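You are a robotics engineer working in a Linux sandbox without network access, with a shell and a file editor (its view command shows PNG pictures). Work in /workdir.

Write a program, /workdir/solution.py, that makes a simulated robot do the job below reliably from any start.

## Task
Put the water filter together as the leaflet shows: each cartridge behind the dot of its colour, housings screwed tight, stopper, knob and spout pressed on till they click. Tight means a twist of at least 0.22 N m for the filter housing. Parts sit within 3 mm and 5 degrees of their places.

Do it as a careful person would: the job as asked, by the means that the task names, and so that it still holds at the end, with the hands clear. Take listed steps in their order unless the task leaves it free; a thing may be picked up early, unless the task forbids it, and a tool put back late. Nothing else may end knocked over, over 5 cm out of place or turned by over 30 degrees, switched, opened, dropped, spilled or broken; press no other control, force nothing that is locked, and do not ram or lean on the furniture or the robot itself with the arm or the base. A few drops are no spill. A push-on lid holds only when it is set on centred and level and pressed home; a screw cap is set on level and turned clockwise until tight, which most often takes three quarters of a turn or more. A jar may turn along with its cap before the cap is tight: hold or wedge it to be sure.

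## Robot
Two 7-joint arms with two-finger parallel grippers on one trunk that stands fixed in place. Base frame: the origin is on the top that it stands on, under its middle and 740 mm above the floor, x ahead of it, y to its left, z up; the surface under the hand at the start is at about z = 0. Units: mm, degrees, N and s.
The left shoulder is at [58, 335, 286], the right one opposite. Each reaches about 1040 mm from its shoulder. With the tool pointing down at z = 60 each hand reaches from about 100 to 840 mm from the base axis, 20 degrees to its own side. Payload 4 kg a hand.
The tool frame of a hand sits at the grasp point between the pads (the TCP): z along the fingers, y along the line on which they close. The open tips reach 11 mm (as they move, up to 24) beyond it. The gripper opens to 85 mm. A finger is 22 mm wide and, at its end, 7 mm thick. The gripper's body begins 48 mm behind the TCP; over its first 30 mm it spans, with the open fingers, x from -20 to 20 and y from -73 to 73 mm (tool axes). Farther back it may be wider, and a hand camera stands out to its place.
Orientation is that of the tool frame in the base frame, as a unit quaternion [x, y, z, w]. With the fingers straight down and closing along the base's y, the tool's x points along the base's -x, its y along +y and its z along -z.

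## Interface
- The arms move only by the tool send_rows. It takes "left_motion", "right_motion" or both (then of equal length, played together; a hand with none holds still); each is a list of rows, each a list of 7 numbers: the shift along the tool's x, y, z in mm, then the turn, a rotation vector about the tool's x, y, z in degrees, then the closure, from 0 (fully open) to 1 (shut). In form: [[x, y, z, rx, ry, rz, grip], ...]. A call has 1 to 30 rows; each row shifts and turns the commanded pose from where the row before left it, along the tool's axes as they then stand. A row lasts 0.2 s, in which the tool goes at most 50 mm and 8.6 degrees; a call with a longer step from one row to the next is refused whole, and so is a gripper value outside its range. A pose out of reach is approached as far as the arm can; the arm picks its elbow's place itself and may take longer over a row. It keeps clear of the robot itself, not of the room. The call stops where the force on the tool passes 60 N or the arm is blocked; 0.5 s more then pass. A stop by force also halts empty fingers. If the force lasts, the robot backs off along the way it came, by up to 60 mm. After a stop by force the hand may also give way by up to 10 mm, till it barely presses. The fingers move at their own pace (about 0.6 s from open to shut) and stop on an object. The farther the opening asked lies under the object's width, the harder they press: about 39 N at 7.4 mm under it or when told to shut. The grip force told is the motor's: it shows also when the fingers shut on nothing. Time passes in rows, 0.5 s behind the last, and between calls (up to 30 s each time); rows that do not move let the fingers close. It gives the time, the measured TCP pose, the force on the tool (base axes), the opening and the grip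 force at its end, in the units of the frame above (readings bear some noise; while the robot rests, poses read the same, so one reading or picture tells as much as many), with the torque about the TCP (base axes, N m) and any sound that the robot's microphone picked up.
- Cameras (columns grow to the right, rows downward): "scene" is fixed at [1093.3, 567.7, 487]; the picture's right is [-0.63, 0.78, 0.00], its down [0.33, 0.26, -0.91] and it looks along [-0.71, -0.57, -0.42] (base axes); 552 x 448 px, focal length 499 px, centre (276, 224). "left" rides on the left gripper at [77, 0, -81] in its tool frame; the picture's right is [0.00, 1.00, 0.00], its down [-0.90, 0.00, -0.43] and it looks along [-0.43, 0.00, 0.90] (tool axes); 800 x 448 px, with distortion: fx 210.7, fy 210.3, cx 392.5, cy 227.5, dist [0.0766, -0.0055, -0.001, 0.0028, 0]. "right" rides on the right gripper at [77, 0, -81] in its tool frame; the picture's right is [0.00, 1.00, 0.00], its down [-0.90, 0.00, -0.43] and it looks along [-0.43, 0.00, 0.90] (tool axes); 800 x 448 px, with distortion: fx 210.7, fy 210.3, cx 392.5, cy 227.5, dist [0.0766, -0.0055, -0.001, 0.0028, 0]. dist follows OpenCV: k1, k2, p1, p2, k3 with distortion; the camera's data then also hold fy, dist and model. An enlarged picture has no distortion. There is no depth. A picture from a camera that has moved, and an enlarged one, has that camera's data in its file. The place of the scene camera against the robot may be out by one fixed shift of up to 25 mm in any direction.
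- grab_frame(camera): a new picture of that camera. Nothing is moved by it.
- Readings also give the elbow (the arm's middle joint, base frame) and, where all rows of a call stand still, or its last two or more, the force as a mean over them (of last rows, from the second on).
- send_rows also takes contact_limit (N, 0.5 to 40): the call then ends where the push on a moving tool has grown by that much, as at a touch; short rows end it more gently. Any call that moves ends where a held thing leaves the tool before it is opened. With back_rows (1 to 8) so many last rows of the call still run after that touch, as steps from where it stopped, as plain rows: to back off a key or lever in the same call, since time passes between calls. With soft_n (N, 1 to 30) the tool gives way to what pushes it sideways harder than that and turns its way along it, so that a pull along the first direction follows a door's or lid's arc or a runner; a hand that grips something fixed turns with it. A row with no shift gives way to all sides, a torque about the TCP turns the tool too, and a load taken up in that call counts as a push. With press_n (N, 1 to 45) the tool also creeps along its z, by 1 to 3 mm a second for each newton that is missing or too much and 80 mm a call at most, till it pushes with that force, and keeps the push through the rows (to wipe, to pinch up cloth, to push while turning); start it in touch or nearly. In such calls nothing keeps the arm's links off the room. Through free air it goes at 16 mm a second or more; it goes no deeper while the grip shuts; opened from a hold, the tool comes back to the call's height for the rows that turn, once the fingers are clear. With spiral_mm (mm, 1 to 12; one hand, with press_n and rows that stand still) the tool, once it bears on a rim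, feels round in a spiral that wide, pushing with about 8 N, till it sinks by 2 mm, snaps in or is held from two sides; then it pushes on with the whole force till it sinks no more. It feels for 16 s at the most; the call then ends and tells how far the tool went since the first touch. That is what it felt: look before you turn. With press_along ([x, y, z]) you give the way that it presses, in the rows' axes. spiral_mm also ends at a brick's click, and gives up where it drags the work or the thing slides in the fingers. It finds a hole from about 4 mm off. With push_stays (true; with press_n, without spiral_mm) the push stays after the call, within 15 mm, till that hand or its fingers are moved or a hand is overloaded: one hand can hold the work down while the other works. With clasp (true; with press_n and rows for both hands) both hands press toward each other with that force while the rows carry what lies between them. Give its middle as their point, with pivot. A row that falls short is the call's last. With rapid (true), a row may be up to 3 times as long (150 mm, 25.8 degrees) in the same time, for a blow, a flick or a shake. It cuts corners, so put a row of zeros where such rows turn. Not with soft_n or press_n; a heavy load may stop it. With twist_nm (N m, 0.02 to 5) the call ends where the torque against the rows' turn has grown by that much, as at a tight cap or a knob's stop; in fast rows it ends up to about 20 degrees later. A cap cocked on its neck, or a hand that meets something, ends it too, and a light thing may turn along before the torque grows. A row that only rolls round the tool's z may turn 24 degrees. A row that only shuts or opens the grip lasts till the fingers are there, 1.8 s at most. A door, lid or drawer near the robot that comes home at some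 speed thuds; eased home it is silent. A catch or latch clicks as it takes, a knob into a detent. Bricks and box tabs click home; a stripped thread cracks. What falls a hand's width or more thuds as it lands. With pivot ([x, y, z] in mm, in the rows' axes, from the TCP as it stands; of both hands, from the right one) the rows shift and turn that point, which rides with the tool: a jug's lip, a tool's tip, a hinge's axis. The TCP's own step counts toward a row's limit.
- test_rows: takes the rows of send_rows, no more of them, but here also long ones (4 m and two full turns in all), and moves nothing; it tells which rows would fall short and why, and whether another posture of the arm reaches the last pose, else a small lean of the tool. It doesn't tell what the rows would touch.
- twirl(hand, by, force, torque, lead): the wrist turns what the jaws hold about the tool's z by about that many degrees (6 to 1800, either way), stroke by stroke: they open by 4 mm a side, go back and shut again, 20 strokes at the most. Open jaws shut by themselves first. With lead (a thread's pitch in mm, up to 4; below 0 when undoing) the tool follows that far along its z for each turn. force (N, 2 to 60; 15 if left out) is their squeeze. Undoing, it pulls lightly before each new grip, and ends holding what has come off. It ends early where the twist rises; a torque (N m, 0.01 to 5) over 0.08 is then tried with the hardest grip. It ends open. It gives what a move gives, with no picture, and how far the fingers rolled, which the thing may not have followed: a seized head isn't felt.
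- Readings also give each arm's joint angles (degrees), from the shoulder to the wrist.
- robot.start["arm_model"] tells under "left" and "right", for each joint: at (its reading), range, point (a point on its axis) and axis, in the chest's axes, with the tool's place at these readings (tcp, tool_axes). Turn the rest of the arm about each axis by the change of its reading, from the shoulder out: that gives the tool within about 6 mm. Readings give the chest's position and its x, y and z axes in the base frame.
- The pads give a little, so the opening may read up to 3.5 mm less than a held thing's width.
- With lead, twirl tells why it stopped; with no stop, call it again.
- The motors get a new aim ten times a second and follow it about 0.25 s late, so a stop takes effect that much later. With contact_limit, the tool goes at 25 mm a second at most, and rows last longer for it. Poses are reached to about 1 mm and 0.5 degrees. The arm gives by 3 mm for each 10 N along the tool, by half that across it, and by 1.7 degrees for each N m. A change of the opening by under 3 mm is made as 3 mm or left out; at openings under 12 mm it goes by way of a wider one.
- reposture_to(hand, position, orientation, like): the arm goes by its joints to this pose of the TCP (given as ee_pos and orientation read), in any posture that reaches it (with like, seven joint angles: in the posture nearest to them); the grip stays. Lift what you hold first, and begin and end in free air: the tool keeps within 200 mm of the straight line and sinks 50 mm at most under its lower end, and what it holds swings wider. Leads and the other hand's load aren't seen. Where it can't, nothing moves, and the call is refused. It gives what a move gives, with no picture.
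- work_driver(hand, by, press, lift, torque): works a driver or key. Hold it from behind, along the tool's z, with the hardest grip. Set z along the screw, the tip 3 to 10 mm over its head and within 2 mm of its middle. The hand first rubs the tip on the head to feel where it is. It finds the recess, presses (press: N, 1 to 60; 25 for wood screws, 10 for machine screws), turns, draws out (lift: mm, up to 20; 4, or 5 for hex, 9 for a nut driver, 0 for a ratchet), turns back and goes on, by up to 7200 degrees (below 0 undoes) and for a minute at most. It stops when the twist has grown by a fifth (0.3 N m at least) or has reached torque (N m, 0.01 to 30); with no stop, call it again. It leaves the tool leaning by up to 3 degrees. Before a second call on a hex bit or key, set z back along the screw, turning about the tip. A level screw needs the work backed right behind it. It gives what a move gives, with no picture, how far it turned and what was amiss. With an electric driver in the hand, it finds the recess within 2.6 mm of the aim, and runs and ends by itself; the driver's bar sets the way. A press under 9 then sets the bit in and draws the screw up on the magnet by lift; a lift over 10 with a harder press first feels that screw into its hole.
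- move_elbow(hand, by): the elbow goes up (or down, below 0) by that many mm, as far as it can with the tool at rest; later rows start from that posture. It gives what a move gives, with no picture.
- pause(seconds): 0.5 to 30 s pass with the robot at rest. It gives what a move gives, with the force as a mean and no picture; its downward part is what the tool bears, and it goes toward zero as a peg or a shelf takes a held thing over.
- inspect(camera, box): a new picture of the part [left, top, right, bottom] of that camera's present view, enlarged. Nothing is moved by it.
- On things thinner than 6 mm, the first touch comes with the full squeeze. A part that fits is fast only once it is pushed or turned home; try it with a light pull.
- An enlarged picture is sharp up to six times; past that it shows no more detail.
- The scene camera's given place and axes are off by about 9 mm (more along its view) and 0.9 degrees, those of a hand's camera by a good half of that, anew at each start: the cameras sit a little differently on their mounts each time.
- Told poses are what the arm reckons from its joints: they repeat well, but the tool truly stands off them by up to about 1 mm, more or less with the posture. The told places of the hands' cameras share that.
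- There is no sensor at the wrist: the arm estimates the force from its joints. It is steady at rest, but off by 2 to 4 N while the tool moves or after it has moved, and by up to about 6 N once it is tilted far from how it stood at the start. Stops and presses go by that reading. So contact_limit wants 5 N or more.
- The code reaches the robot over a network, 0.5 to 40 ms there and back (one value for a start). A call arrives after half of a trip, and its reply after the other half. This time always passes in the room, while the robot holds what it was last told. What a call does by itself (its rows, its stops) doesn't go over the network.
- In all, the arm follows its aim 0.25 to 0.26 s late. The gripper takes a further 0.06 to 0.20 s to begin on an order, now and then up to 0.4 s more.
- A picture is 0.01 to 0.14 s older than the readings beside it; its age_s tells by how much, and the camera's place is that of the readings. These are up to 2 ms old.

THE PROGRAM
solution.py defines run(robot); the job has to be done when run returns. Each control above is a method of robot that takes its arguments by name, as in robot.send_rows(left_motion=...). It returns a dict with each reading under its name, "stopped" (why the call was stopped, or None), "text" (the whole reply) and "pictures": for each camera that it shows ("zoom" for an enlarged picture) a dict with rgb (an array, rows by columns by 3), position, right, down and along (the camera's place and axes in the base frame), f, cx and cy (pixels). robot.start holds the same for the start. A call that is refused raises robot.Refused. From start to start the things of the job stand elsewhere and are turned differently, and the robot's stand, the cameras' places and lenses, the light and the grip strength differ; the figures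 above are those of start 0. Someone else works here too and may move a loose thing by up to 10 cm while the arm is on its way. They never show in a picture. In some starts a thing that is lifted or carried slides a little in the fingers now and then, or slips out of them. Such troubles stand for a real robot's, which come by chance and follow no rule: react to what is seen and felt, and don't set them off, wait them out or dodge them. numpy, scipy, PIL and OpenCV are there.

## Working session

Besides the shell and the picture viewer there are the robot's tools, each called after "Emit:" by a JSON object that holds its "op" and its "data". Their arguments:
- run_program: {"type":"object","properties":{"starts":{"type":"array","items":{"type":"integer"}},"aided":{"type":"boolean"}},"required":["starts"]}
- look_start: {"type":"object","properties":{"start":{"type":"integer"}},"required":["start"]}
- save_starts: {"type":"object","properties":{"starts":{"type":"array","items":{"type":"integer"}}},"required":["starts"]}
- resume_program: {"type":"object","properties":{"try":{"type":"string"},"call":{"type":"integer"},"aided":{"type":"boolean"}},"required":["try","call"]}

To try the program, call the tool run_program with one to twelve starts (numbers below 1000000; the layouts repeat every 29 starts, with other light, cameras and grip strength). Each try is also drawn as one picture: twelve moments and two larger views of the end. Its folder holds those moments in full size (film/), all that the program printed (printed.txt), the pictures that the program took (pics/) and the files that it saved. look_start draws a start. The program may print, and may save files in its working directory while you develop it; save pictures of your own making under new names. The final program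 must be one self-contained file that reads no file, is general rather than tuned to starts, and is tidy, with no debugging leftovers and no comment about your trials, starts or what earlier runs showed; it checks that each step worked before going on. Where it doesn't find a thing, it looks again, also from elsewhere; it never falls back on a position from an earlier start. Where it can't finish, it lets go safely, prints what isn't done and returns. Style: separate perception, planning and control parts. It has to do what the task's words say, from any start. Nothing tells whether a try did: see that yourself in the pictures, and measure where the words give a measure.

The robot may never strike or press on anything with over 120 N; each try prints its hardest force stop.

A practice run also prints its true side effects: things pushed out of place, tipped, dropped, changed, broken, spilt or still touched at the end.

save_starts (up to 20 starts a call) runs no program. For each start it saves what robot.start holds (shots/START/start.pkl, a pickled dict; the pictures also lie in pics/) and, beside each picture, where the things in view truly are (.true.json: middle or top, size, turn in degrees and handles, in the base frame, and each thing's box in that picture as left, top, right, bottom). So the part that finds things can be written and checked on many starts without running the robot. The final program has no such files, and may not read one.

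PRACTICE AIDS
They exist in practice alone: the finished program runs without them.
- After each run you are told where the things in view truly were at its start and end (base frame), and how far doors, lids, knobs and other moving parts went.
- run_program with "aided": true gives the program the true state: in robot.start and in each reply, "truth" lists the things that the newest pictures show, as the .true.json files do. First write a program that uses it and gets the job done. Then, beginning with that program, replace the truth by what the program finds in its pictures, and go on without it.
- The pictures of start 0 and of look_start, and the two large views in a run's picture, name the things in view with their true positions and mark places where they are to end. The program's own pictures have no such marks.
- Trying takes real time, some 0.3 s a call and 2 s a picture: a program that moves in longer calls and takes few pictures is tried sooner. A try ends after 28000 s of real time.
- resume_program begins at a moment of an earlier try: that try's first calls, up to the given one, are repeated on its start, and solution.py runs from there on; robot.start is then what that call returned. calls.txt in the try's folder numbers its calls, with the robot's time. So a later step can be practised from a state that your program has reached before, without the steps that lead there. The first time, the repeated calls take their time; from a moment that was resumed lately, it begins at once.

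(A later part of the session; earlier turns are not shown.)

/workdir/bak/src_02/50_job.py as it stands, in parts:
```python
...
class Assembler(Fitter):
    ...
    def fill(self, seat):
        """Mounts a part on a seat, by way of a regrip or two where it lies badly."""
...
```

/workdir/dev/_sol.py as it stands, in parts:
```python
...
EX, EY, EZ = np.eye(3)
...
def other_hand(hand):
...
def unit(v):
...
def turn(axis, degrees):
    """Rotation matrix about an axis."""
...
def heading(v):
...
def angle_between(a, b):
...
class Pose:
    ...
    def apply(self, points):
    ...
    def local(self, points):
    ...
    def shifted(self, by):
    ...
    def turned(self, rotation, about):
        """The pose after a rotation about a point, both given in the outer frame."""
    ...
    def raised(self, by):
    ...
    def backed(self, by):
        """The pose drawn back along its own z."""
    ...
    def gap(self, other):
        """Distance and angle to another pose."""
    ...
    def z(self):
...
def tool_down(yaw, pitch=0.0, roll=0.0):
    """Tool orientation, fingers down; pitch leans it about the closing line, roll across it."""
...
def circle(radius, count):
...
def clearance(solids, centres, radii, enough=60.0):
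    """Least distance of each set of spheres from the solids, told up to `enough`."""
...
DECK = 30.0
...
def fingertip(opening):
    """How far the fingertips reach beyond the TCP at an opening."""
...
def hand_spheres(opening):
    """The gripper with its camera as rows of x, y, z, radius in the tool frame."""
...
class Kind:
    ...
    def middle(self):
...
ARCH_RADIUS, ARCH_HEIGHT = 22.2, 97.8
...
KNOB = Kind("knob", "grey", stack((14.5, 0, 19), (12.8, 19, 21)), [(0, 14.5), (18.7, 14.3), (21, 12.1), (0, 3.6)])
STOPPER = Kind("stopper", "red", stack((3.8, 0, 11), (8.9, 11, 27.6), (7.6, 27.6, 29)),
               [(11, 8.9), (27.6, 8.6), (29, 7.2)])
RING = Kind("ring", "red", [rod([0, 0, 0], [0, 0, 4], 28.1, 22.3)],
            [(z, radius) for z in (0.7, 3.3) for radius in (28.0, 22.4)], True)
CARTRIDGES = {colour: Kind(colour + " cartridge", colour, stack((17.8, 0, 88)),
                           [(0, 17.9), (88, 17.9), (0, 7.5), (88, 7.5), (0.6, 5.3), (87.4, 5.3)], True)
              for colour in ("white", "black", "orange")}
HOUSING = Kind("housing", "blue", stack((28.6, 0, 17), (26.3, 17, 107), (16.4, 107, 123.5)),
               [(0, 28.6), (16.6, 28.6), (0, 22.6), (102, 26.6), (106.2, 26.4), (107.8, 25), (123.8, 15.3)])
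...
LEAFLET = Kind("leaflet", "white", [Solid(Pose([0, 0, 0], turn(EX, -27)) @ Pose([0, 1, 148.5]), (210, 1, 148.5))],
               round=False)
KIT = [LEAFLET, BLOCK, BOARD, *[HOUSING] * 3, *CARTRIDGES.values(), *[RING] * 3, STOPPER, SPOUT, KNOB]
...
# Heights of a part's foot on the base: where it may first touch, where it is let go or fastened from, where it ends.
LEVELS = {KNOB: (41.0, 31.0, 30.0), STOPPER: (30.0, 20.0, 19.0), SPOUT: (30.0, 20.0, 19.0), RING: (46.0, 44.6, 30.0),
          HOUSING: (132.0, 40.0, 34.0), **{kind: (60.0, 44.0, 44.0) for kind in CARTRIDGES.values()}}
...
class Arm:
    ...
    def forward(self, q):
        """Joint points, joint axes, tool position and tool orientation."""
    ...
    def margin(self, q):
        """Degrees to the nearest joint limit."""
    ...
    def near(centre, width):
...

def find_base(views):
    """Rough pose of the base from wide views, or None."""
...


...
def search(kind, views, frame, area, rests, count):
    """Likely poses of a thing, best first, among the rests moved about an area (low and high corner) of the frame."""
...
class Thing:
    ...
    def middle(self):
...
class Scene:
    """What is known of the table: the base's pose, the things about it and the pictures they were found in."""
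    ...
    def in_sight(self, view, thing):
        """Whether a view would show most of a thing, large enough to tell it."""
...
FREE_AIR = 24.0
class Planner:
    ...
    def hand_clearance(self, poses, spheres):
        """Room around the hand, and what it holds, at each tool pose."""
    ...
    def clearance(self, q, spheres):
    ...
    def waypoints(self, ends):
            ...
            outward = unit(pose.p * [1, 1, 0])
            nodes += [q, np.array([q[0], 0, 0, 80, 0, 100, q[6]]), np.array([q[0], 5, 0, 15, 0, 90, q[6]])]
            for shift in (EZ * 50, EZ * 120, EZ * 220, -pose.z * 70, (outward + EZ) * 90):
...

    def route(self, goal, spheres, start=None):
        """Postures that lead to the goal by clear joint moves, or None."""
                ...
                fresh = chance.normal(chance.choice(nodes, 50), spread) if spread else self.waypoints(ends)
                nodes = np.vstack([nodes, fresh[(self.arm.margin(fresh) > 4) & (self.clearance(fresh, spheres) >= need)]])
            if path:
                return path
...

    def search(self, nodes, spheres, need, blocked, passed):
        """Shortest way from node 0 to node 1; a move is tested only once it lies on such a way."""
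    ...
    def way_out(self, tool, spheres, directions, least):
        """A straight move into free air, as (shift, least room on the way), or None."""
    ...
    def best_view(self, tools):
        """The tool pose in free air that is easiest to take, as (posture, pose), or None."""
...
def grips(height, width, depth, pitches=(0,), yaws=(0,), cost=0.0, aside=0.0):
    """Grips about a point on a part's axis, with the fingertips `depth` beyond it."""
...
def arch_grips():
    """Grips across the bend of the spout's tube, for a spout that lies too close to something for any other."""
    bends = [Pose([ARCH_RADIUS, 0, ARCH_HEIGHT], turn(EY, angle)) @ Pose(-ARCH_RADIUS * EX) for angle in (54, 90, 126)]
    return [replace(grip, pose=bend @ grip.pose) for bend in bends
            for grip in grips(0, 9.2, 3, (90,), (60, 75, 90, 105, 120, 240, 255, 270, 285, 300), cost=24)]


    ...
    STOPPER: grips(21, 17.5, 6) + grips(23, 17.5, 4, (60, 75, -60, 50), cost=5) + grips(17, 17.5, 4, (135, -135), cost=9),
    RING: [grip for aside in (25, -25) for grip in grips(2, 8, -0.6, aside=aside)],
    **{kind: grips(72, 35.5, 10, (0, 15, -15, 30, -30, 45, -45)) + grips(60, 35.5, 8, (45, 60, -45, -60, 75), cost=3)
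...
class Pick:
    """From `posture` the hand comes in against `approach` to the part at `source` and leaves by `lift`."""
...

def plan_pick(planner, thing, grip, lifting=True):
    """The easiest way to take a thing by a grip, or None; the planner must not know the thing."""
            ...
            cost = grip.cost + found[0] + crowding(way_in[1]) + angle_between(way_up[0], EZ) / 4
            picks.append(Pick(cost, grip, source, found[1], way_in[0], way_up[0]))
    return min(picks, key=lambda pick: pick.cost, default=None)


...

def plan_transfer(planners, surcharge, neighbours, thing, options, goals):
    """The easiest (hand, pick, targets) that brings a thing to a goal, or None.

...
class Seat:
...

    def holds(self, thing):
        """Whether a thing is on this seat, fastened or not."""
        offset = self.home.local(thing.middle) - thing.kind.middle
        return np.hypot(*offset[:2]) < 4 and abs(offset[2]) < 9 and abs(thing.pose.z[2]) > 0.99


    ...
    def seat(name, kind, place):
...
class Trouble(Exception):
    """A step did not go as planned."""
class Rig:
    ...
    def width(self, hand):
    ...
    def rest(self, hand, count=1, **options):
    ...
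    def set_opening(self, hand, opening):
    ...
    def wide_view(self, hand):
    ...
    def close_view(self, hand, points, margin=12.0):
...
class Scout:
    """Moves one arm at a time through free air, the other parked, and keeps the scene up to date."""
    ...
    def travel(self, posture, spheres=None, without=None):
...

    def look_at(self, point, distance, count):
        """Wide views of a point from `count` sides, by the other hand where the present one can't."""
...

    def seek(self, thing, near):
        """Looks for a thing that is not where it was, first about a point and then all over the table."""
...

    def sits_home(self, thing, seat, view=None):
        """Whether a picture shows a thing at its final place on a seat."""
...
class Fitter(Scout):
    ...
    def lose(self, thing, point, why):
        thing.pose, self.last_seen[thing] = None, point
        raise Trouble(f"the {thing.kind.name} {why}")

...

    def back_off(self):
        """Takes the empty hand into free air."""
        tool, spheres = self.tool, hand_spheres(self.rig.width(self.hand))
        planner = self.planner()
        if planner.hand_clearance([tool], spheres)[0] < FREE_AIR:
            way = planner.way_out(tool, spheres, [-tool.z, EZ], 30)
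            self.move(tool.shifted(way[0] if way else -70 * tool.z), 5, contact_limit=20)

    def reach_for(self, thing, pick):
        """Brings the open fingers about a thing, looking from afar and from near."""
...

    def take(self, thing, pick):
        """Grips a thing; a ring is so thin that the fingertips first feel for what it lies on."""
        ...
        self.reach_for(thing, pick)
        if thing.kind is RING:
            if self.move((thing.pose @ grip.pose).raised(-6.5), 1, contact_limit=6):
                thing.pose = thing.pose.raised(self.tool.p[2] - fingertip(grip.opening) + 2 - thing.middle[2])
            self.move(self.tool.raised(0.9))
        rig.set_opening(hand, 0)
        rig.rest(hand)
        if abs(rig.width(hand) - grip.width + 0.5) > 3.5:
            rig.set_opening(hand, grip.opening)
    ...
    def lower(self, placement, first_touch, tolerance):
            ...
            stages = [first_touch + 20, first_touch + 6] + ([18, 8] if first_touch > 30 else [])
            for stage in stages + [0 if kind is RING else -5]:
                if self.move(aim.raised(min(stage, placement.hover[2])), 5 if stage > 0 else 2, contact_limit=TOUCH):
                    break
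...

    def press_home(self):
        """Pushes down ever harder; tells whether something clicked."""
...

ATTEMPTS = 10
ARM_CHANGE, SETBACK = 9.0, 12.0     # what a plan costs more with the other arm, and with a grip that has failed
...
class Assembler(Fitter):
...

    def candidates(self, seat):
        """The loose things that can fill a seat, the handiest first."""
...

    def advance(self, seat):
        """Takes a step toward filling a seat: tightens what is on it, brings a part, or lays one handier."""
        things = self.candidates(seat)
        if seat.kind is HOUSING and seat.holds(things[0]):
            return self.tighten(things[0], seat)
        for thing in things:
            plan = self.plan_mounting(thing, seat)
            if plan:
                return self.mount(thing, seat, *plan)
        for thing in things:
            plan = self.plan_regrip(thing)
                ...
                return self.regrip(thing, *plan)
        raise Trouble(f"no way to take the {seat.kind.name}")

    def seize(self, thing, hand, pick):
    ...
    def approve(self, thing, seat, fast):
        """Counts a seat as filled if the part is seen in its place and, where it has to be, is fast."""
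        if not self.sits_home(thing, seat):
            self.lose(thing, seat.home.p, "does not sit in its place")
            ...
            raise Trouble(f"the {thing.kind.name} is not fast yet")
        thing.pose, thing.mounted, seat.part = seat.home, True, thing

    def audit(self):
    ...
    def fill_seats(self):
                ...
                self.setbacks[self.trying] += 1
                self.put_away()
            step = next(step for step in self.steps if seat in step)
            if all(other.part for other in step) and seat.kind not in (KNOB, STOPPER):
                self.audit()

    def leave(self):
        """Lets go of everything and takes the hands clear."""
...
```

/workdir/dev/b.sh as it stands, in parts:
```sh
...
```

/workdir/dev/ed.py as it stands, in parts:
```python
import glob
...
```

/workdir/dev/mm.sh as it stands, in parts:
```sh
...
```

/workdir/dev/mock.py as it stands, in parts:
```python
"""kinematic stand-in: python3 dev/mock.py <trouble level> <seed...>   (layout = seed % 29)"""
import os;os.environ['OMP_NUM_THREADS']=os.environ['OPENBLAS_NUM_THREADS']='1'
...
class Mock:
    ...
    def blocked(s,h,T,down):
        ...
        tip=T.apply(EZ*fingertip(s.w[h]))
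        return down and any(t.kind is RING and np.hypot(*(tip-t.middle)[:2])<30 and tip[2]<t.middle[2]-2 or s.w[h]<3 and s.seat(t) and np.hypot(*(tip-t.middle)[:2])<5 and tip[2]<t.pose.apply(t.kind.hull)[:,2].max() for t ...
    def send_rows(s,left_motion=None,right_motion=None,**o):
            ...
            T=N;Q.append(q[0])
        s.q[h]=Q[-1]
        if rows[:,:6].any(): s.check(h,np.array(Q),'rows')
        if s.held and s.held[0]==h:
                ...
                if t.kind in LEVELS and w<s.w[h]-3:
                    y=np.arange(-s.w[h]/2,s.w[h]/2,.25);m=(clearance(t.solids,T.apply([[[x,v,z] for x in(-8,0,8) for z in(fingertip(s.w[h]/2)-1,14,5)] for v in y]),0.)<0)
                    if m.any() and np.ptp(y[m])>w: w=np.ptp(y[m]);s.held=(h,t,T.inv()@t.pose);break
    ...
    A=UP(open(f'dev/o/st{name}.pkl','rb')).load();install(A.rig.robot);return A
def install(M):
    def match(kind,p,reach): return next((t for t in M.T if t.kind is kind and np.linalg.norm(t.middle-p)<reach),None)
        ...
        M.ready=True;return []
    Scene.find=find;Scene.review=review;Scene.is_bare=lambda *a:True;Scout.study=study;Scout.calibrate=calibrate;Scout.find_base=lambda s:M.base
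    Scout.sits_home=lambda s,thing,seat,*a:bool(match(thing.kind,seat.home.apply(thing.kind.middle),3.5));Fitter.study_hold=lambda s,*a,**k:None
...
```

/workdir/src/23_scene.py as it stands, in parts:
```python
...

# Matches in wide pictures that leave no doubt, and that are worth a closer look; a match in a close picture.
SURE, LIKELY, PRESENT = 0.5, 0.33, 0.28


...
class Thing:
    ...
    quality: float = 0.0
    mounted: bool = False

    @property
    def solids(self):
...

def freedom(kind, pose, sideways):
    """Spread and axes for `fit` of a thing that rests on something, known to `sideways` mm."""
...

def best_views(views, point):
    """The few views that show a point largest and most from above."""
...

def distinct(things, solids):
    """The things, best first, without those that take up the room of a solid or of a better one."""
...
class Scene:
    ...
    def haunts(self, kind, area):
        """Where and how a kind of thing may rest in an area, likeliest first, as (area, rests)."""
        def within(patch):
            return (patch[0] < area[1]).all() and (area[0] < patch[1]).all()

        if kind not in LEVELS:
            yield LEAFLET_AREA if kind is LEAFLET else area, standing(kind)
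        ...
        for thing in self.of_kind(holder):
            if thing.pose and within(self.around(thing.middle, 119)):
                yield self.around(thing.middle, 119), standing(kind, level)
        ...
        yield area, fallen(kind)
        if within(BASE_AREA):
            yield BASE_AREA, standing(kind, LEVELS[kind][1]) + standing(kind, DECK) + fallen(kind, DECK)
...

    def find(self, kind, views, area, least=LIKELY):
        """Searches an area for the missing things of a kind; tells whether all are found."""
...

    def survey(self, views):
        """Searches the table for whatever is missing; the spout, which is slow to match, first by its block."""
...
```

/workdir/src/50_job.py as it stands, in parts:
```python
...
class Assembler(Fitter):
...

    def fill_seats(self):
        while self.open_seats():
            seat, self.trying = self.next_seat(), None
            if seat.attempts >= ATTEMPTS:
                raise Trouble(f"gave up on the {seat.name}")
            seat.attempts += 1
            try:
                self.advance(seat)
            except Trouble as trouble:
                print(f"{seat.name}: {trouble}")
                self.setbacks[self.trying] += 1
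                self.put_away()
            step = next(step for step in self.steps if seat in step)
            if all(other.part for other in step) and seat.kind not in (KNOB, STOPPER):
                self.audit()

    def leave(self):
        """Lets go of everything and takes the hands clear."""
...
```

```bash
cd /workdir && cp -r src bak/src_04 && cat > dev/e2.py <<'EOF'
from ed import *
# arch grips, ring grips
sub('32','''    bends = [Pose([ARCH_RADIUS, 0, ARCH_HEIGHT], turn(EY, angle)) @ Pose(-ARCH_RADIUS * EX) for angle in (54, 90, 126)]
    return [replace(grip, pose=bend @ grip.pose) for bend in bends
            for grip in grips(0, 9.2, 3, (90,), (60, 75, 90, 105, 120, 240, 255, 270, 285, 300), cost=24)]''',
'''    bends = [Pose([ARCH_RADIUS, 0, ARCH_HEIGHT], turn(EY, angle)) @ Pose(-20.1 * EX) for angle in (54, 90, 126)]
    return [replace(grip, pose=bend @ grip.pose) for bend in bends
            for grip in grips(0, 13.3, 3, (90,), (60, 75, 90, 105, 120, 240, 255, 270, 285, 300), cost=24)]''')
sub('32','for aside in (25, -25)','for aside in (24.3, -24.3)')
sub('32','''def plan_pick(planner, thing, grip, lifting=True):''','''# A ring's wall is best pinched with the fingertips past its underside: how far they sink, and how wide they are open.
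RING_SINK, RING_OPENING = 7.5, 13.0


def plan_shove(planner, ring, grip):
    """The least shift of a ring's pose toward the gripped side that leaves a gap for the fingertips under it, or None."""
    tool = (ring @ grip.pose).backed(-RING_SINK)
    shoves = np.arange(0, 10.1)[:, None] * unit(ring.R @ (grip.pose.p * [1, 1, 0]))
    clear = planner.hand_clearance([tool.shifted(shove) for shove in shoves], hand_spheres(RING_OPENING)) > 3.2
    return shoves[clear.argmax()] if clear.any() else None


def plan_pick(planner, thing, grip, lifting=True):''')
sub('32','''            picks.append(Pick(''','''            if thing.kind is RING:
                shove = plan_shove(planner, source, grip)
                cost += 20 if shove is None else np.linalg.norm(shove) / 2
            picks.append(Pick(''')
sub('32','''def plan_transfer(''','''def plan_drag(planner, thing):
    """A way to drag a thing by its top to where it has more room, as (posture, tool pose, shift), or None."""
    skin, spheres = thing.pose.apply(thing.kind.skin), hand_spheres(0)
    top = skin[np.argmax(skin[:, 2] - 0.1 * np.linalg.norm(skin - thing.middle, axis=1))] + EZ * fingertip(0)
    upper, shifts = skin[skin[:, 2] > skin[:, 2].min() + 3], circle(45, 16)
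    room = np.array([clearance(planner.solids[1:], upper + share * shifts[:, None], 0.0) for share in (0, 0.2, 0.5, 1)])
    gain = np.where(room.min(0) > np.minimum(room[0], 0) - 1, room.sum(0), -np.inf)
    for i in np.argsort(-gain)[:np.isfinite(gain).sum()]:
        ways = [[Pose(top + share * shifts[i] + EZ * height, tool_down(yaw))
                 for share, height in ((0, 60), (0, 0), (0.5, 0), (1, 0), (1, 60))] for yaw in range(0, 360, 30)]
        options = [(planner.posture(way), way[1]) for way in ways if planner.hand_clearance(way, spheres).min() > 2]
        options = [(*found, tool) for found, tool in options if found]
        if options:
            return *min(options, key=lambda option: option[0])[1:], shifts[i]
    return None


def plan_transfer(''')
sub('32','''    def holds(self, thing):
        """Whether a thing is on this seat, fastened or not."""
        offset = self.home.local(thing.middle) - thing.kind.middle
        return np.hypot(*offset[:2]) < 4 and abs(offset[2]) < 9 and abs(thing.pose.z[2]) > 0.99
''','''    def holds(self, thing, within=9.0):
        """Whether a thing is on this seat, fastened or not, at most `within` mm above its final place."""
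        offset = self.home.local(thing.middle) - thing.kind.middle
        upright = abs(thing.pose.z[2]) if thing.kind.reversible else thing.pose.z[2]
        return np.hypot(*offset[:2]) < 4 and abs(offset[2]) < within and upright > 0.99
''')
sub('11','RING: (46.0, 44.6, 30.0)','RING: (46.0, 44.0, 30.0)')
# routes
sub('31','np.array([q[0], 0, 0, 80, 0, 100, q[6]]), np.array([q[0], 5, 0, 15, 0, 90, q[6]])','np.array([q[0], 12, 0, 75, 0, 93, q[6]]), np.array([q[0], 12, 0, 15, 0, 85, q[6]])')
sub('31','''                nodes = np.vstack([nodes, fresh[(self.arm.margin(fresh) > 4) & (self.clearance(fresh, spheres) >= need)]])
''','''                nodes = np.vstack([nodes, fresh[self.reachable(fresh, ends[0]) & (self.clearance(fresh, spheres) >= need)]])
''')
sub('31','''    def route(self, goal''','''    def reachable(self, q, start):
        """Which postures the robot would take when asked: not at a limit, not with the tool staying where it is."""
        stays = np.linalg.norm(self.arm.forward(q)[2] - self.arm.pose(start).p, axis=1) < 15
        return (self.arm.margin(q) > 4) & ~(stays & (np.abs(q - start)[:, :6].max(1) > 8))

    def route(self, goal''')
# scene
sub('23','''# Matches in wide pictures that leave no doubt, and that are worth a closer look; a match in a close picture.
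SURE, LIKELY, PRESENT = 0.5, 0.33, 0.28
''','''SURE, LIKELY, POSSIBLE = 0.5, 0.33, 0.15    # how well a thing matches in wide pictures
GOOD, PRESENT = 0.48, 0.28                  # and in close ones
''')
sub('23','''    mounted: bool = False
''','''    mounted: bool = False
    examined: bool = False      # whether close pictures have ruled out other ways it might lie
''')
cut('23','def freedom(','def best_views','''def leaning(kind, level):
    """The ways in which a thing may lean on another."""
    tilts = (20, 35, 50, 70) if kind is RING else (30, 55, 72) + (108, 125, 150) * (not kind.reversible)
    return [resting(kind, turn(EZ, yaw) @ turn(EY, tilt) @ turn(EZ, roll), level)
            for yaw in range(0, 360, 15) for tilt in tilts for roll in ((0,) if kind.round else (90, -90))]


def leans(pose):
    return 0.2 < abs(pose.z[2]) <= 0.998


def freedom(kind, pose, sideways):
    """Spread and axes for `fit` of a thing that rests on something, known to `sideways` mm."""
    if abs(pose.z[2]) > 0.998 or kind is LEAFLET:
        return [sideways, sideways, 0.7, 0.3, 0.3, 0 if kind.round else 1.5 * sideways], np.eye(3)
    level, spin = unit(np.cross(EZ, pose.z)), 0 if kind.round else 3
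    spread = [1, 1, 1, 2.5, spin, 2.5] if leans(pose) else [1, 1, 0.6, 1, spin, 1.5]
    return sideways * np.array(spread), np.c_[level, pose.z, np.cross(level, pose.z)]


''')
cut('23','    def find(self','    def survey','''    def matches(self, kind, views, area, rests, count):
        """The best few matches of a kind of thing in an area, where no known thing is."""
        solids, known = self.solids(), [thing.middle for thing in self.of_kind(kind) if thing.pose]
        found = [Thing(kind, pose) for _, pose in (search(kind, views, self.base, area, rests, 40) if rests else [])]
        found = [match for match in found if not match.overlaps(solids)
                 and all(np.linalg.norm((match.middle - middle) * [1, 1, 0.5]) > 18 for middle in known)]
        return [rate(kind, views, match.pose, solids) for match in found[:count]]

    def find(self, kind, views, area, least=LIKELY):
        """Searches an area for the missing things of a kind; tells whether all are found."""
        missing, solids, found = [thing for thing in self.of_kind(kind) if not thing.pose], self.solids(), []
        for haunt in self.haunts(kind, area):
            if sum(match.quality > SURE for match in found) >= len(missing):
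                break
            found = distinct(found + self.matches(kind, views, *haunt, 3 + 2 * len(missing)), solids)
        for thing, match in zip(missing, found):
            if match.quality > least:
                thing.pose, thing.quality = match.pose, match.quality
        return all(thing.pose for thing in missing)

    def guesses(self, kind, views, area):
        """The places in an area where a lost part may be, likeliest first, each as a list of rival matches."""
        haunts, solids, places = [*self.haunts(kind, area), (area, leaning(kind, 3))], self.solids(), []
        haunts += [(BASE_AREA, leaning(kind, DECK))] * meet(area, BASE_AREA)
        found = [match for haunt in haunts for match in self.matches(kind, views, *haunt, 4)]
        for match in sorted(found, key=lambda match: -match.quality):
            if match.quality > POSSIBLE and not match.overlaps(solids):
                rivals = next((place for place in places if np.linalg.norm(place[0].middle - match.middle) < 45), None)
                if rivals:
                    rivals.append(match)
                else:
                    places.append([match])
        return places

''')
sub('23','''        def within(patch):
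            return (patch[0] < area[1]).all() and (area[0] < patch[1]).all()

''','')
s=open('/workdir/src/23_scene.py').read().replace('within(self.around(thing.middle, 119))','meet(area, self.around(thing.middle, 119))').replace('within(BASE_AREA)','meet(area, BASE_AREA)');open('/workdir/src/23_scene.py','w').write(s)
sub('23','''def best_views(''','''def meet(area, other):
    return bool((other[0] < area[1]).all() and (area[0] < other[1]).all())


def best_views(''')
sub('23','''def distinct(things''','''def identify(rivals, views, solids):
    """The thing that fits close views best near any of some rival matches; it is taken to lean only if that shows."""
    kind, first = rivals[0].kind, rivals[0]
    poses = [rival.pose for rival in rivals[:4]]
    poses += [first.pose.turned(turn(EX, 4), first.middle)] * bool(abs(first.pose.z[2]) > 0.998)
    fits = [Thing(kind, *fit_closely(kind, views, pose, *freedom(kind, pose, 3.0), solids)) for pose in poses]
    scores = [0 if match.overlaps(solids) else match.quality - 0.04 * leans(pose) for match, pose in zip(fits, poses)]
    return replace(fits[np.argmax(scores)], quality=max(scores))


def distinct(things''')
# looking
cut('41','    def look_at(','    def find_base','''    def vantages(self, point, distance, count):
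        """Takes a camera to look at a point from `count` sides, the other hand's where need be; yields the hand."""
        yaws = []
        for hand in (self.hand, other_hand(self.hand)):
            while len(yaws) < count:
                tools = self.viewpoints(hand, point, distance, yaws) or self.viewpoints(hand, point, distance + 50, yaws)
                if not tools or not self.planner(hand).best_view(tools):
                    break
                self.use(hand)
                if not self.go_look(tools):
                    break
                yaws.append(heading(-self.tool.R[:, 0]))
                yield hand

    def look_at(self, point, distance, count):
        return [self.rig.wide_view(hand) for hand in self.vantages(point, distance, count)]

''')
cut('41','    def seek(','    def sits_home','''    def sightings(self, kind, near):
        """Yields what close looks make of each place where a lost part may be, first about a point, then anywhere."""
        scene, views = self.scene, []
        for area in (scene.around(near, 179), TABLE_AREA):
            views += self.look_everywhere() if area is TABLE_AREA else self.look_at(near * [1, 1, 0], 340, 2)
            scene.review(views)
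            for rivals in scene.guesses(kind, views, area)[:3] if views else []:
                points = np.vstack([rival.pose.apply(kind.hull) for rival in rivals[:4]])
                close = [self.rig.close_view(hand, points) for hand in self.vantages(rivals[0].middle, 290, 2)]
                if close:
                    yield identify(rivals, close, scene.solids())

    def seek(self, thing, near):
        """Finds a part that is not where it was."""
        best = Thing(thing.kind, quality=PRESENT + 0.05)
        for sighting in self.sightings(thing.kind, near):
            best = max(best, sighting, key=lambda match: match.quality)
            if best.quality > GOOD:
                break
        if not best.pose:
            raise Trouble(f"a {thing.kind.name} is nowhere to be seen")
        thing.pose, thing.examined = best.pose, True

    def study(self, thing, views=()):
        """Refits a resting thing in a new close picture, along with earlier ones; returns it, or None if it's gone."""
        kind, hiders = thing.kind, self.scene.solids(thing)
        view = self.rig.close_view(self.hand, thing.pose.apply(kind.hull))
        pose, quality = fit_closely(kind, [view], thing.pose, *freedom(kind, thing.pose, 2.5), hiders)
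        if quality < (PRESENT if views or thing.examined else GOOD):
            return None
        if views and np.linalg.norm(pose.apply(kind.middle) - thing.middle) < 4:
            pose, _ = fit_closely(kind, [*views, view], pose, *freedom(kind, pose, 2.0), hiders)
        thing.pose = pose
        return view

''')
cut('41','    def sits_home',None,'''    def sits_home(self, thing, seat):
        """Whether a new picture shows a thing at its final place on a seat."""
        kind = thing.kind
        view = self.rig.close_view(self.hand, seat.home.apply(kind.hull))
        pose, quality = fit_closely(kind, [view], seat.home, [0.6, 0.6, 3, 1, 1, 0 if kind.round else 3], np.eye(3),
                                    self.scene.solids(thing))
        distance, angle = seat.home.gap(pose)
        return quality > (GOOD if kind is RING else PRESENT) and distance < 3.5 and angle < 4.5
''')
# handling
sub('42','''        thing.pose, self.last_seen[thing] = None, point
''','''        thing.pose, thing.examined, self.last_seen[thing] = None, False, point
''')
cut('42','    def back_off','    def reach_for','''    def back_off(self):
        """Takes the empty hand into free air, and well up where a lost part may be near it."""
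        tool, spheres, planner = self.tool, hand_spheres(self.rig.width(self.hand)), self.planner()
        unsure = tool.p[2] < 210 and not all(thing.pose for thing in self.last_seen)
        if unsure or planner.hand_clearance([tool], spheres)[0] < FREE_AIR:
            way = planner.way_out(tool, spheres, [-tool.z, EZ], 70 if unsure else 30)
            self.move(tool.shifted(way[0] if way else -70 * tool.z), 5, contact_limit=20)

''')
cut('42','    def take(','        rig.set_opening(hand, 0)\n        rig.rest(hand)\n        if abs','''    def straddle(self, ring, grip):
        """Brings the fingertips well down about a ring's thin wall, edging it over a gap if there is one near."""
        shove = plan_shove(self.planner(without=ring), ring.pose, grip)
        self.move((ring.pose @ grip.pose).backed(-2.6), 1.5)
        self.rig.set_opening(self.hand, RING_OPENING)
        if shove is not None and shove.any():
            ring.pose = ring.pose.shifted(shove)
            self.move(self.tool.shifted(shove), 2)
        self.move((ring.pose @ grip.pose).backed(-RING_SINK), 1, contact_limit=6)

    def take(self, thing, pick):
        rig, hand, grip = self.rig, self.hand, pick.grip
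        self.reach_for(thing, pick)
        if thing.kind is RING:
            self.straddle(thing, grip)
''')
sub('42','''            for stage in stages + [0 if kind is RING else -5]:
''','''            stages += [max(0, -hold.pose.local(EZ * fingertip(0))[2]) if kind is RING else -5]
            for stage in stages:
''')
sub('42','5 if stage > 0 else 2, contact_limit=TOUCH)','2 if stage is stages[-1] else 5,\n                             contact_limit=TOUCH)')
sub('42','''    def press_home(self):''','''    def drag(self, thing):
        """Drags a thing that cannot be gripped where it is into the open, with the shut fingertips on its top."""
        for hand in (self.hand, other_hand(self.hand)):
            plan = plan_drag(self.planner(hand, thing), thing)
            if plan:
                break
        else:
            raise Trouble(f"no way to take the {thing.kind.name}")
        posture, tool, shift = plan
        self.use(hand)
        self.rig.set_opening(hand, 0)
        self.travel(posture)
        self.move(tool.raised(8), 5, contact_limit=TOUCH)
        self.move(tool.raised(-6), 1.5, contact_limit=6)
        self.move(self.tool.shifted(shift - 1.2 * EZ), 3, contact_limit=15)
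        self.rig.rest(hand, 3)
        self.move(self.tool.raised(12), 2)
        self.lose(thing, thing.middle + shift, "had to be dragged into the open")

    def press_home(self):''')
# job
sub('50','''        if seat.kind is HOUSING and seat.holds(things[0]):
            return self.tighten(things[0], seat)
''','''        if seat.kind is HOUSING and seat.holds(things[0]):
            return self.tighten(things[0], seat)
        if seat.kind not in FASTENED and seat.holds(things[0], 2.5):
            return seat.fill(things[0])
''')
sub('50','''        raise Trouble(f"no way to take the {seat.kind.name}")
''','''        return self.drag(things[0])
''')
sub('50','''        thing.pose, thing.mounted, seat.part = seat.home, True, thing
''','''        seat.fill(thing)
''')
sub('32','''    def holds(self, thing, within''','''    def fill(self, thing):
        thing.pose, thing.mounted, self.part = self.home, True, thing

    def holds(self, thing, within''')
sub('50','''                self.put_away()
            step = next(step for step in self.steps if seat in step)
            if all(other.part for other in step) and seat.kind not in (KNOB, STOPPER):
                self.audit()
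''','''                self.put_away()
                self.audit()
            if seat.part and not any(seat.kind is other.kind or {seat.kind, other.kind} <= {*CARTRIDGES.values()}
                                     for other in self.open_seats()):
                self.audit()
''')
EOF
PYTHONPATH=dev python3 dev/e2.py && sh dev/b.sh && python3 dev/qs.py 2>&1 | tail -20; cat dev/qs.py
```

```text
import sys,re,numpy as np,collections
D=collections.defaultdict(list)
for d in sys.argv[1:]:
    ctx=''
    for l in open(d+'/log.txt'):
        s=l.strip()
        if s.startswith('> '): ctx=s.split()[1];n=0
        m=re.search(r'(fit\d+) (\w+).* v(\d) q([\d.]+) d.*err\[(.*?)\] tilt (\d+)/(\d+)',s)
        if m and m[3]=='1' and ctx in('take','sits_home'):
            n+=1;e=np.linalg.norm(np.array(m[5].split(),float));bad=e>3.5 or abs(int(m[6])%180-int(m[7]))%177>6 and abs(180-int(m[6])-int(m[7]))>6
            D[ctx+(str(min(n,2)) if ctx=='take' else ''),m[2],'BAD' if bad else 'ok'].append(float(m[4]))
for k in sorted(D): v=sorted(D[k]);print(*k,len(v),v[:4],'med',np.median(v),'max',v[-1])
```

```bash
cd /workdir && python3 dev/qs.py runs/019_start9[02] runs/019_start103 runs/020* runs/017* | grep sits; python3 - <<'EOF'
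import sys;sys.path.insert(0,'dev')
from ed import *
cut('50','    def fill_seats','    def leave','''    def fill_seats(self):
        while self.open_seats():
            step, seat, self.trying = self.open_seats(), self.next_seat(), None
            if seat.attempts >= ATTEMPTS:
                raise Trouble(f"gave up on the {seat.name}")
            seat.attempts += 1
            try:
                self.advance(seat)
            except Trouble as trouble:
                print(f"{seat.name}: {trouble}")
                self.setbacks[self.trying] += 1
                self.put_away()
                self.audit()
            if all(other.part for other in step):
                self.audit()

''')
sub('50','''        except Trouble as trouble:
            print("Stopped:", trouble)''','''        except Exception as trouble:
            print("Stopped:", trouble)''')
EOF
sed -n '/def audit/,/def open_seats/p' src/50_job.py
```

```text
sits_home black ok 22 [0.78, 0.82, 0.84, 0.84] med 0.86 max 0.9
sits_home housing ok 33 [0.6, 0.62, 0.66, 0.67] med 0.71 max 0.82
sits_home knob ok 14 [0.66, 0.66, 0.66, 0.67] med 0.68 max 0.94
sits_home orange ok 24 [0.85, 0.85, 0.88, 0.88] med 0.895 max 1.0
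sits_home ring ok 123 [0.4, 0.44, 0.44, 0.46] med 0.81 max 0.96
sits_home spout ok 9 [0.69, 0.72, 0.72, 0.72] med 0.73 max 0.75
sits_home stopper ok 14 [0.66, 0.68, 0.7, 0.7] med 0.73 max 0.83
sits_home white ok 22 [0.62, 0.7, 0.73, 0.75] med 0.81 max 0.95
    def audit(self):
        """Checks that the rings and cartridges, which are not fastened, still sit where no housing covers them."""
        seats = [seat for step in self.steps[1:3] for seat, cover in zip(step, self.steps[3])
                 if seat.part and not cover.part]
        if seats and self.go_look(self.viewpoints(self.hand, self.scene.base.apply([-25, 15, DECK]), 330)):
            for seat in seats:
                if not self.sits_home(seat.part, seat):
                    print(f"The {seat.name} has left its place.")
                    self.last_seen[seat.part] = seat.home.p
                    seat.part.pose, seat.part.mounted, seat.part = None, False, None

    def open_seats(self):
```

```bash
cd /workdir && python3 - <<'EOF'
import sys;sys.path.insert(0,'dev')
from ed import *
sub('50','''                self.put_away()
                self.audit()
''','''                self.put_away()
''')
sub('41','def sits_home(self, thing, seat):','def sits_home(self, thing, seat, least):')
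sub('41','(GOOD if kind is RING else PRESENT)','least')
sub('50','if not self.sits_home(thing, seat):','if not self.sits_home(thing, seat, PRESENT if thing.kind in FASTENED else GOOD):')
cut('50','    def audit','    def open_seats','''    def audit(self):
        """Checks that the rings and cartridges, which are not fastened, still sit where nothing covers them yet."""
        seats = [seat for step, covers in zip(self.steps[1:3], self.steps[2:4]) for seat, cover in zip(step, covers)
                 if seat.part and not cover.part]
        if seats and self.go_look(self.viewpoints(self.hand, self.scene.base.apply([-25, 15, DECK]), 330)):
            view = self.rig.wide_view(self.hand)
            for seat in seats:
                if self.scene.in_sight(view, seat.part) and not self.sits_home(seat.part, seat, PRESENT):
                    print(f"The {seat.name} has left its place.")
                    self.last_seen[seat.part] = seat.home.p
                    seat.part.pose, seat.part.mounted, seat.part = None, False, None

''')
cut('50','    def candidates','        if seat.kind is HOUSING and seat.holds','''    def advance(self, seat):
        """Takes a step toward filling a seat: finds a lost part, tightens one, brings one, or lays one handier."""
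        things = [thing for thing in self.scene.of_kind(seat.kind) if not thing.mounted]
        for thing in things:
            if not thing.pose:
                self.seek(thing, self.last_seen.get(thing, self.scene.base.p))
                return self.audit()
        things.sort(key=lambda thing: np.linalg.norm(thing.middle - seat.home.apply(thing.kind.middle))
                    + 1000 * (abs(thing.pose.z[2]) < 0.9 and thing.kind is not RING))
''')
sub('50','ATTEMPTS = 10','ATTEMPTS = 14')
EOF
cat >> dev/log.py <<'EOF'
for _n in('straddle','drag'): _trace(Assembler,_n)
_guesses=Scene.guesses
def _guesses2(s,kind,views,area):
    t=_time.process_time();r=_guesses(s,kind,views,area);_ST['pic']+=1
    log('   guesses',kind.name,[[(round(float(x.quality),2),_centre(kind,x.pose).round().tolist(),round(angle_between(x.pose.z,EZ))) for x in p[:4]] for p in r[:3]],'cpu %.0f'%(_time.process_time()-t))
    log('   truth',[(t['centre'],t['tilt']) for t in _ST['truth'] if _NAMES.get(t['name']) is kind])
    for i,v in enumerate(views): keep(f"seek{_ST['pic']}_{i}",v,kind=kind.name,area=area,truth=_ST['truth'],things=[(x.kind.name,(x.pose.p,x.pose.R) if x.pose else None) for x in s.things])
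    return r
Scene.guesses=_guesses2
_idf=identify
def identify(rivals,views,solids):
    r=_idf(rivals,views,solids);log('   IDENT',r.kind.name,'q%.2f'%r.quality,_centre(r.kind,r.pose),_err(r.kind,r.pose));keep(f"ident{_ST['fit']:03d}",views[0]);return r
EOF
cat > dev/t24.py <<'EOF'
import sys;sys.path.insert(0,'dev')
from lib import *
import time
K={k.name:k for k in KIT}
for a in sys.argv[1:]:
    r,n=a.split(':');V=[loadv(f) for f in sorted(glob.glob(f'runs/{r}/seek{n}_*.pkl'))];d=V[0].d;W=pickle.load(open(f'runs/{r}/world.pkl','rb'));S=Scene(Pose(*W['base']))
    for t,(n,p) in zip(S.things,d['things']): t.pose=p and Pose(*p)
    k=K[d['kind']];t=time.time();G=S.guesses(k,V,d['area'])
    print(a,len(V),'%.0fs'%(time.time()-t),[(x['centre'],x['tilt']) for x in d['truth'] if KN[x['name']] is k])
    for p in G[:4]: print('   ',[(round(x.quality,2),truth_centre(k,x.pose).round().tolist(),round(angle_between(x.pose.z,EZ))) for x in p[:4]])
EOF
ls runs/020_start91 | grep seek.*_0; python3 dev/t24.py 020_start88:1 020_start88:2 020_start88:3 020_start91:1 020_start91:2 020_start91:3 020_start100:1 | sed 's/np.float..//g'
```

```text
seek10_0.pkl
seek11_0.pkl
seek12_0.pkl
seek13_0.pkl
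seek1_0.pkl
seek2_0.pkl
seek3_0.pkl
seek4_0.pkl
seek5_0.pkl
seek6_0.pkl
seek7_0.pkl
seek8_0.pkl
seek9_0.pkl
020_start88:1 2 3s [([749.0, 116.0, 19.0], 0), ([525.0, -49.0, 32.0], 0), ([615.0, -51.0, 32.0], 0)]
    [((0.7), [750.0, 116.0, 19.0], 0), ((0.7), [750.0, 116.0, 19.0], 0), ((0.66), [750.0, 117.0, 17.0], 9)]
    [((0.19), [543.0, -42.0, 53.0], 75)]
020_start88:2 2 3s [([669.0, 29.0, 19.0], 41), ([525.0, -49.0, 32.0], 0), ([615.0, -51.0, 32.0], 0)]
    [((0.7), [670.0, 29.0, 20.0], 39)]
020_start88:3 7 12s [([669.0, 29.0, 19.0], 41), ([525.0, -49.0, 32.0], 0), ([615.0, -51.0, 32.0], 0)]
    [((0.76), [670.0, 28.0, 20.0], 40), ((0.16), [670.0, 29.0, 19.0], 0), ((0.16), [670.0, 29.0, 19.0], 0)]
020_start91:1 2 4s [([437.0, -39.0, 41.0], 21), ([616.0, -50.0, 32.0], 0), ([525.0, -49.0, 32.0], 0)]
    [((0.92), [438.0, -39.0, 40.0], 20), ((0.92), [438.0, -39.0, 40.0], 20), ((0.56), [439.0, -38.0, 46.0], 0), ((0.56), [439.0, -39.0, 46.0], 0)]
    [((0.17), [584.0, -46.0, 58.0], 75)]
    [((0.15), [504.0, -48.0, 54.0], 73)]
020_start91:2 2 4s [([437.0, -39.0, 41.0], 21), ([616.0, -50.0, 32.0], 0), ([525.0, -49.0, 32.0], 0)]
    [((0.9), [438.0, -39.0, 40.0], 20), ((0.9), [438.0, -39.0, 40.0], 21)]
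    [((0.2), [585.0, -57.0, 59.0], 78)]
020_start91:3 7 14s [([437.0, -39.0, 41.0], 21), ([616.0, -50.0, 32.0], 0), ([525.0, -49.0, 32.0], 0)]
    [((0.92), [438.0, -39.0, 40.0], 20), ((0.91), [438.0, -39.0, 41.0], 20)]
020_start100:1 2 4s [([350.0, 115.0, 96.0], 0), ([350.0, -65.0, 96.0], 0), ([252.0, -382.0, 28.0], 91)]
    [((0.75), [252.0, -382.0, 28.0], 91), ((0.74), [252.0, -382.0, 28.0], 91)]
```

```bash
cd /workdir && python3 - <<'EOF'
import sys;sys.path.insert(0,'dev')
from ed import *
sub('dev/mock.py','''    Scene.find=find;''','''    def seek(s,thing,near):
        s.look_at(near*[1,1,0],340,2);t=min((t for t in M.T if t.kind is thing.kind and not any(o.pose and np.linalg.norm(o.middle-t.middle)<8 for o in s.scene.of_kind(t.kind))),key=lambda t:np.linalg.norm(t.middle-near))
        if len(list(s.vantages(t.middle,290,2)))<2: M.notes.append('one side only')
        thing.pose=t.pose
    def lose(s,thing,point,why):
        if 'dragged' in why: t=match(thing.kind,thing.middle,10);t.pose=t.pose.shifted(.6*(point-thing.middle))
        _lose(s,thing,point,why)
    Scout.seek=seek;Fitter.lose=lose;Scene.in_sight=lambda *a:True
    Scene.find=find;''')
sub('dev/mock.py','def install(M):','_lose=Fitter.lose\ndef install(M):')
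sub('dev/mock.py','''and tip[2]<t.middle[2]-2 or''','''and tip[2]<t.middle[2]-(2 if t.middle[2]<10 else 9) or''')
EOF
time sh dev/mm.sh 0 1 16 12 4
```

```text
1 FAIL 1033s n551 cpu107 invented board; HIT#68 rows hand -4 link 60; HIT#69 rows hand -5 link 60; ring behind the white dot: the ring is not between the fingers as it should be; HIT#73 rows hand -2 link 60; HIT#91 rows hand -4 link 60; HIT#92 rows hand -4 link 60; ring behind the orange dot: the ring is not between the fingers as it should be; HIT#96 rows hand -2 link 60; HIT#114 rows hand -4 link 60; HIT#115 rows h
4 FAIL 1211s n547 cpu90 HIT#71 rows hand -4 link 60; HIT#72 rows hand -4 link 60; ring behind the white dot: the ring is not between the fingers as it should be; HIT#76 rows hand -2 link 60; HIT#94 rows hand -4 link 60; HIT#95 rows hand -4 link 60; ring behind the orange dot: the ring is not between the fingers as it should be; HIT#117 rows hand -5 link 60; HIT#118 rows hand -5 link 60; ring behind the black dot: the
12 FAIL 1043s n551 cpu111 HIT#68 rows hand -4 link 60; HIT#69 rows hand -5 link 60; ring behind the white dot: the ring is not between the fingers as it should be; HIT#73 rows hand -2 link 60; HIT#91 rows hand -4 link 60; HIT#92 rows hand -5 link 60; ring behind the orange dot: the ring is not between the fingers as it should be; HIT#114 rows hand -4 link 60; HIT#115 rows hand -5 link 60; ring behind the black dot: t
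16 FAIL 1053s n552 cpu114 HIT#69 rows hand -4 link 26; HIT#70 rows hand -5 link 27; ring behind the white dot: the ring is not between the fingers as it should be; HIT#92 rows hand -4 link 26; HIT#93 rows hand -4 link 27; ring behind the orange dot: the ring is not between the fingers as it should be; HIT#97 rows hand -2 link 27; HIT#118 rows hand -4 link 60; HIT#119 rows hand -5 link 60; ring behind the black dot: t
real	3m42.051s
user	7m6.036s
sys	0m0.317s
```

```bash
cd /workdir && python3 - <<'EOF'
import sys;sys.path.insert(0,'dev')
from ed import *
sub('dev/mock.py','''        s.q[h]=Q[-1]
''','''        T0=s.tool(h);s.q[h]=Q[-1]
        for t in s.T:
            if t.kind is RING and not s.held and 12<s.w[h]<14 and np.linalg.norm(T0.apply(EZ*25)-t.middle)<28:
                d=s.tool(h).p-T0.p;t.pose=t.pose.shifted(d-t.pose.z*(d@t.pose.z))
''')
EOF
time sh dev/mm.sh 0 16 4
```

```text
4 FAIL 1083s n538 cpu95 HIT#71 rows hand -4 link 60; ring behind the white dot: the ring is not between the fingers as it should be; HIT#76 rows hand -2 link 60; HIT#94 rows hand -4 link 60; ring behind the orange dot: the ring is not between the fingers as it should be; ring behind the black dot: the ring is not between the fingers as it should be; HIT#122 rows hand -2 link 60; HIT#145 rows hand -2 link 60; HIT#233 
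16 FAIL 1021s n532 cpu115 HIT#69 rows hand -4 link 26; ring behind the white dot: the ring is not between the fingers as it should be; ring behind the orange dot: the ring is not between the fingers as it should be; ring behind the black dot: the ring is not between the fingers as it should be; HIT#297 rows hand -2 link 60
real	1m57.224s
user	3m31.548s
sys	0m0.184s
```

```bash
cd /workdir && sed -i 's/for z in(fingertip(s.w\[h\]\/2)-1,14,5)/for z in(fingertip(s.w[h]\/2)-1,21,19,14,5)/; s/        if rows\[:,:6\].any(): s.check/        if rows[:,:6].any() and not 12<s.w[h]<14: s.check/' dev/mock.py && time sh dev/mm.sh 0 16 4; cat >> dev/log.py <<'EOF'
def go_lost(run_dir,mounted,near,until):
    """runs without state dumps: the first `mounted` seats are filled, one part of the next is lost near a point"""
    def run(robot):
        try:
            A=restore(robot,run_dir);A.hand='left';seats=sum(A.steps,[]);free=lambda k:[t for t in A.scene.of_kind(k) if not t.mounted]
            for x in seats[:mounted]: x.fill(free(x.kind)[0])
            t=free(seats[mounted].kind)[0];t.pose=None;A.last_seen[t]=np.array(near,float)
            A.steps=A.steps[:1+next(i for i,st in enumerate(A.steps) if any(until in x.name for x in st))];A.audit=lambda:None
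            for stage in (A.fill_seats,A.leave):
                try: stage()
                except Trouble as t: print('Stopped:',t)
            print('open:',[x.name for x in A.open_seats()])
        except Exception as e: log(_tb.format_exc());_bi.print('CRASH',repr(e)[:200])
    return run
EOF
sh dev/b.sh "run=go_lost('020_start88',4,[633,39,98],'ring')"; grep -n "left the tool" runs/020_start91/log.txt | cut -c1-60
```

```text
4 OK 719s n376 cpu60 HIT#124 rows hand -5 link 60
16 OK 649s n343 cpu34 
265:    #202 324s send l [417.6, -30.7, 75.4] F[0.2, 0.3, 0.
real	1m0.853s
user	1m35.189s
sys	0m0.218s
```

Emit:
{"op": "resume_program", "data": {"try": "020_start88", "call": 220, "aided": true}}

```text
start 88: the program ran to its end; ended at 427 s after 43 calls; force stops 0; side effects: none; picture: runs/025_start88/film.png
truly, at the start (base frame, mm): sealing ring middle [762.0, 108.0, 19.0], turned -175.0 degrees; white cartridge middle [714.0, -39.0, 44.0], turned -172.0 degrees; sealing ring middle [684.0, 102.0, 19.0], turned -175.0 degrees; black cartridge middle [735.0, -112.0, 44.0], turned 8.0 degrees; sealing ring middle [606.0, 96.0, 19.0], turned -175.0 degrees; orange cartridge middle [934.0, 83.0, 44.0], turned -131.0 degrees; filter housing middle [278.0, 10.0, 62.0], turned 164.0 degrees; filter housing middle [274.0, -84.0, 62.0], turned 175.0 degrees; filter housing middle [155.0, -1.0, 62.0], turned -148.0 degrees; filter spout middle [254.0, 117.0, 73.0], turned 173.0 degrees; drain stopper middle [341.0, 106.0, 25.0], turned 173.0 degrees; tap knob middle [499.0, 90.0, 11.0], turned 54.0 degrees; filter leaflet middle [451.0, -265.0, 133.0], turned -170.0 degrees; ribbed board middle [684.0, 102.0, 9.0], turned -175.0 degrees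; small block middle [306.0, 111.0, 11.0], turned 173.0 degrees
truly, at the end (base frame, mm): sealing ring middle [435.0, -51.0, 32.0], turned -179.0 degrees; white cartridge middle [714.0, -39.0, 44.0], turned -172.0 degrees; sealing ring middle [525.0, -49.0, 32.0], turned 173.0 degrees; black cartridge middle [735.0, -112.0, 44.0], turned 8.0 degrees; sealing ring middle [615.0, -51.0, 32.0], turned 172.0 degrees; orange cartridge middle [934.0, 83.0, 44.0], turned -131.0 degrees; filter housing middle [278.0, 10.0, 62.0], turned 164.0 degrees; filter housing middle [274.0, -84.0, 62.0], turned 175.0 degrees; filter housing middle [155.0, -1.0, 62.0], turned -148.0 degrees; filter spout middle [255.0, 117.0, 73.0], turned 172.0 degrees; drain stopper middle [570.0, 8.0, 34.0], turned 142.0 degrees; tap knob middle [365.0, 1.0, 41.0], turned 54.0 degrees
open: []
```

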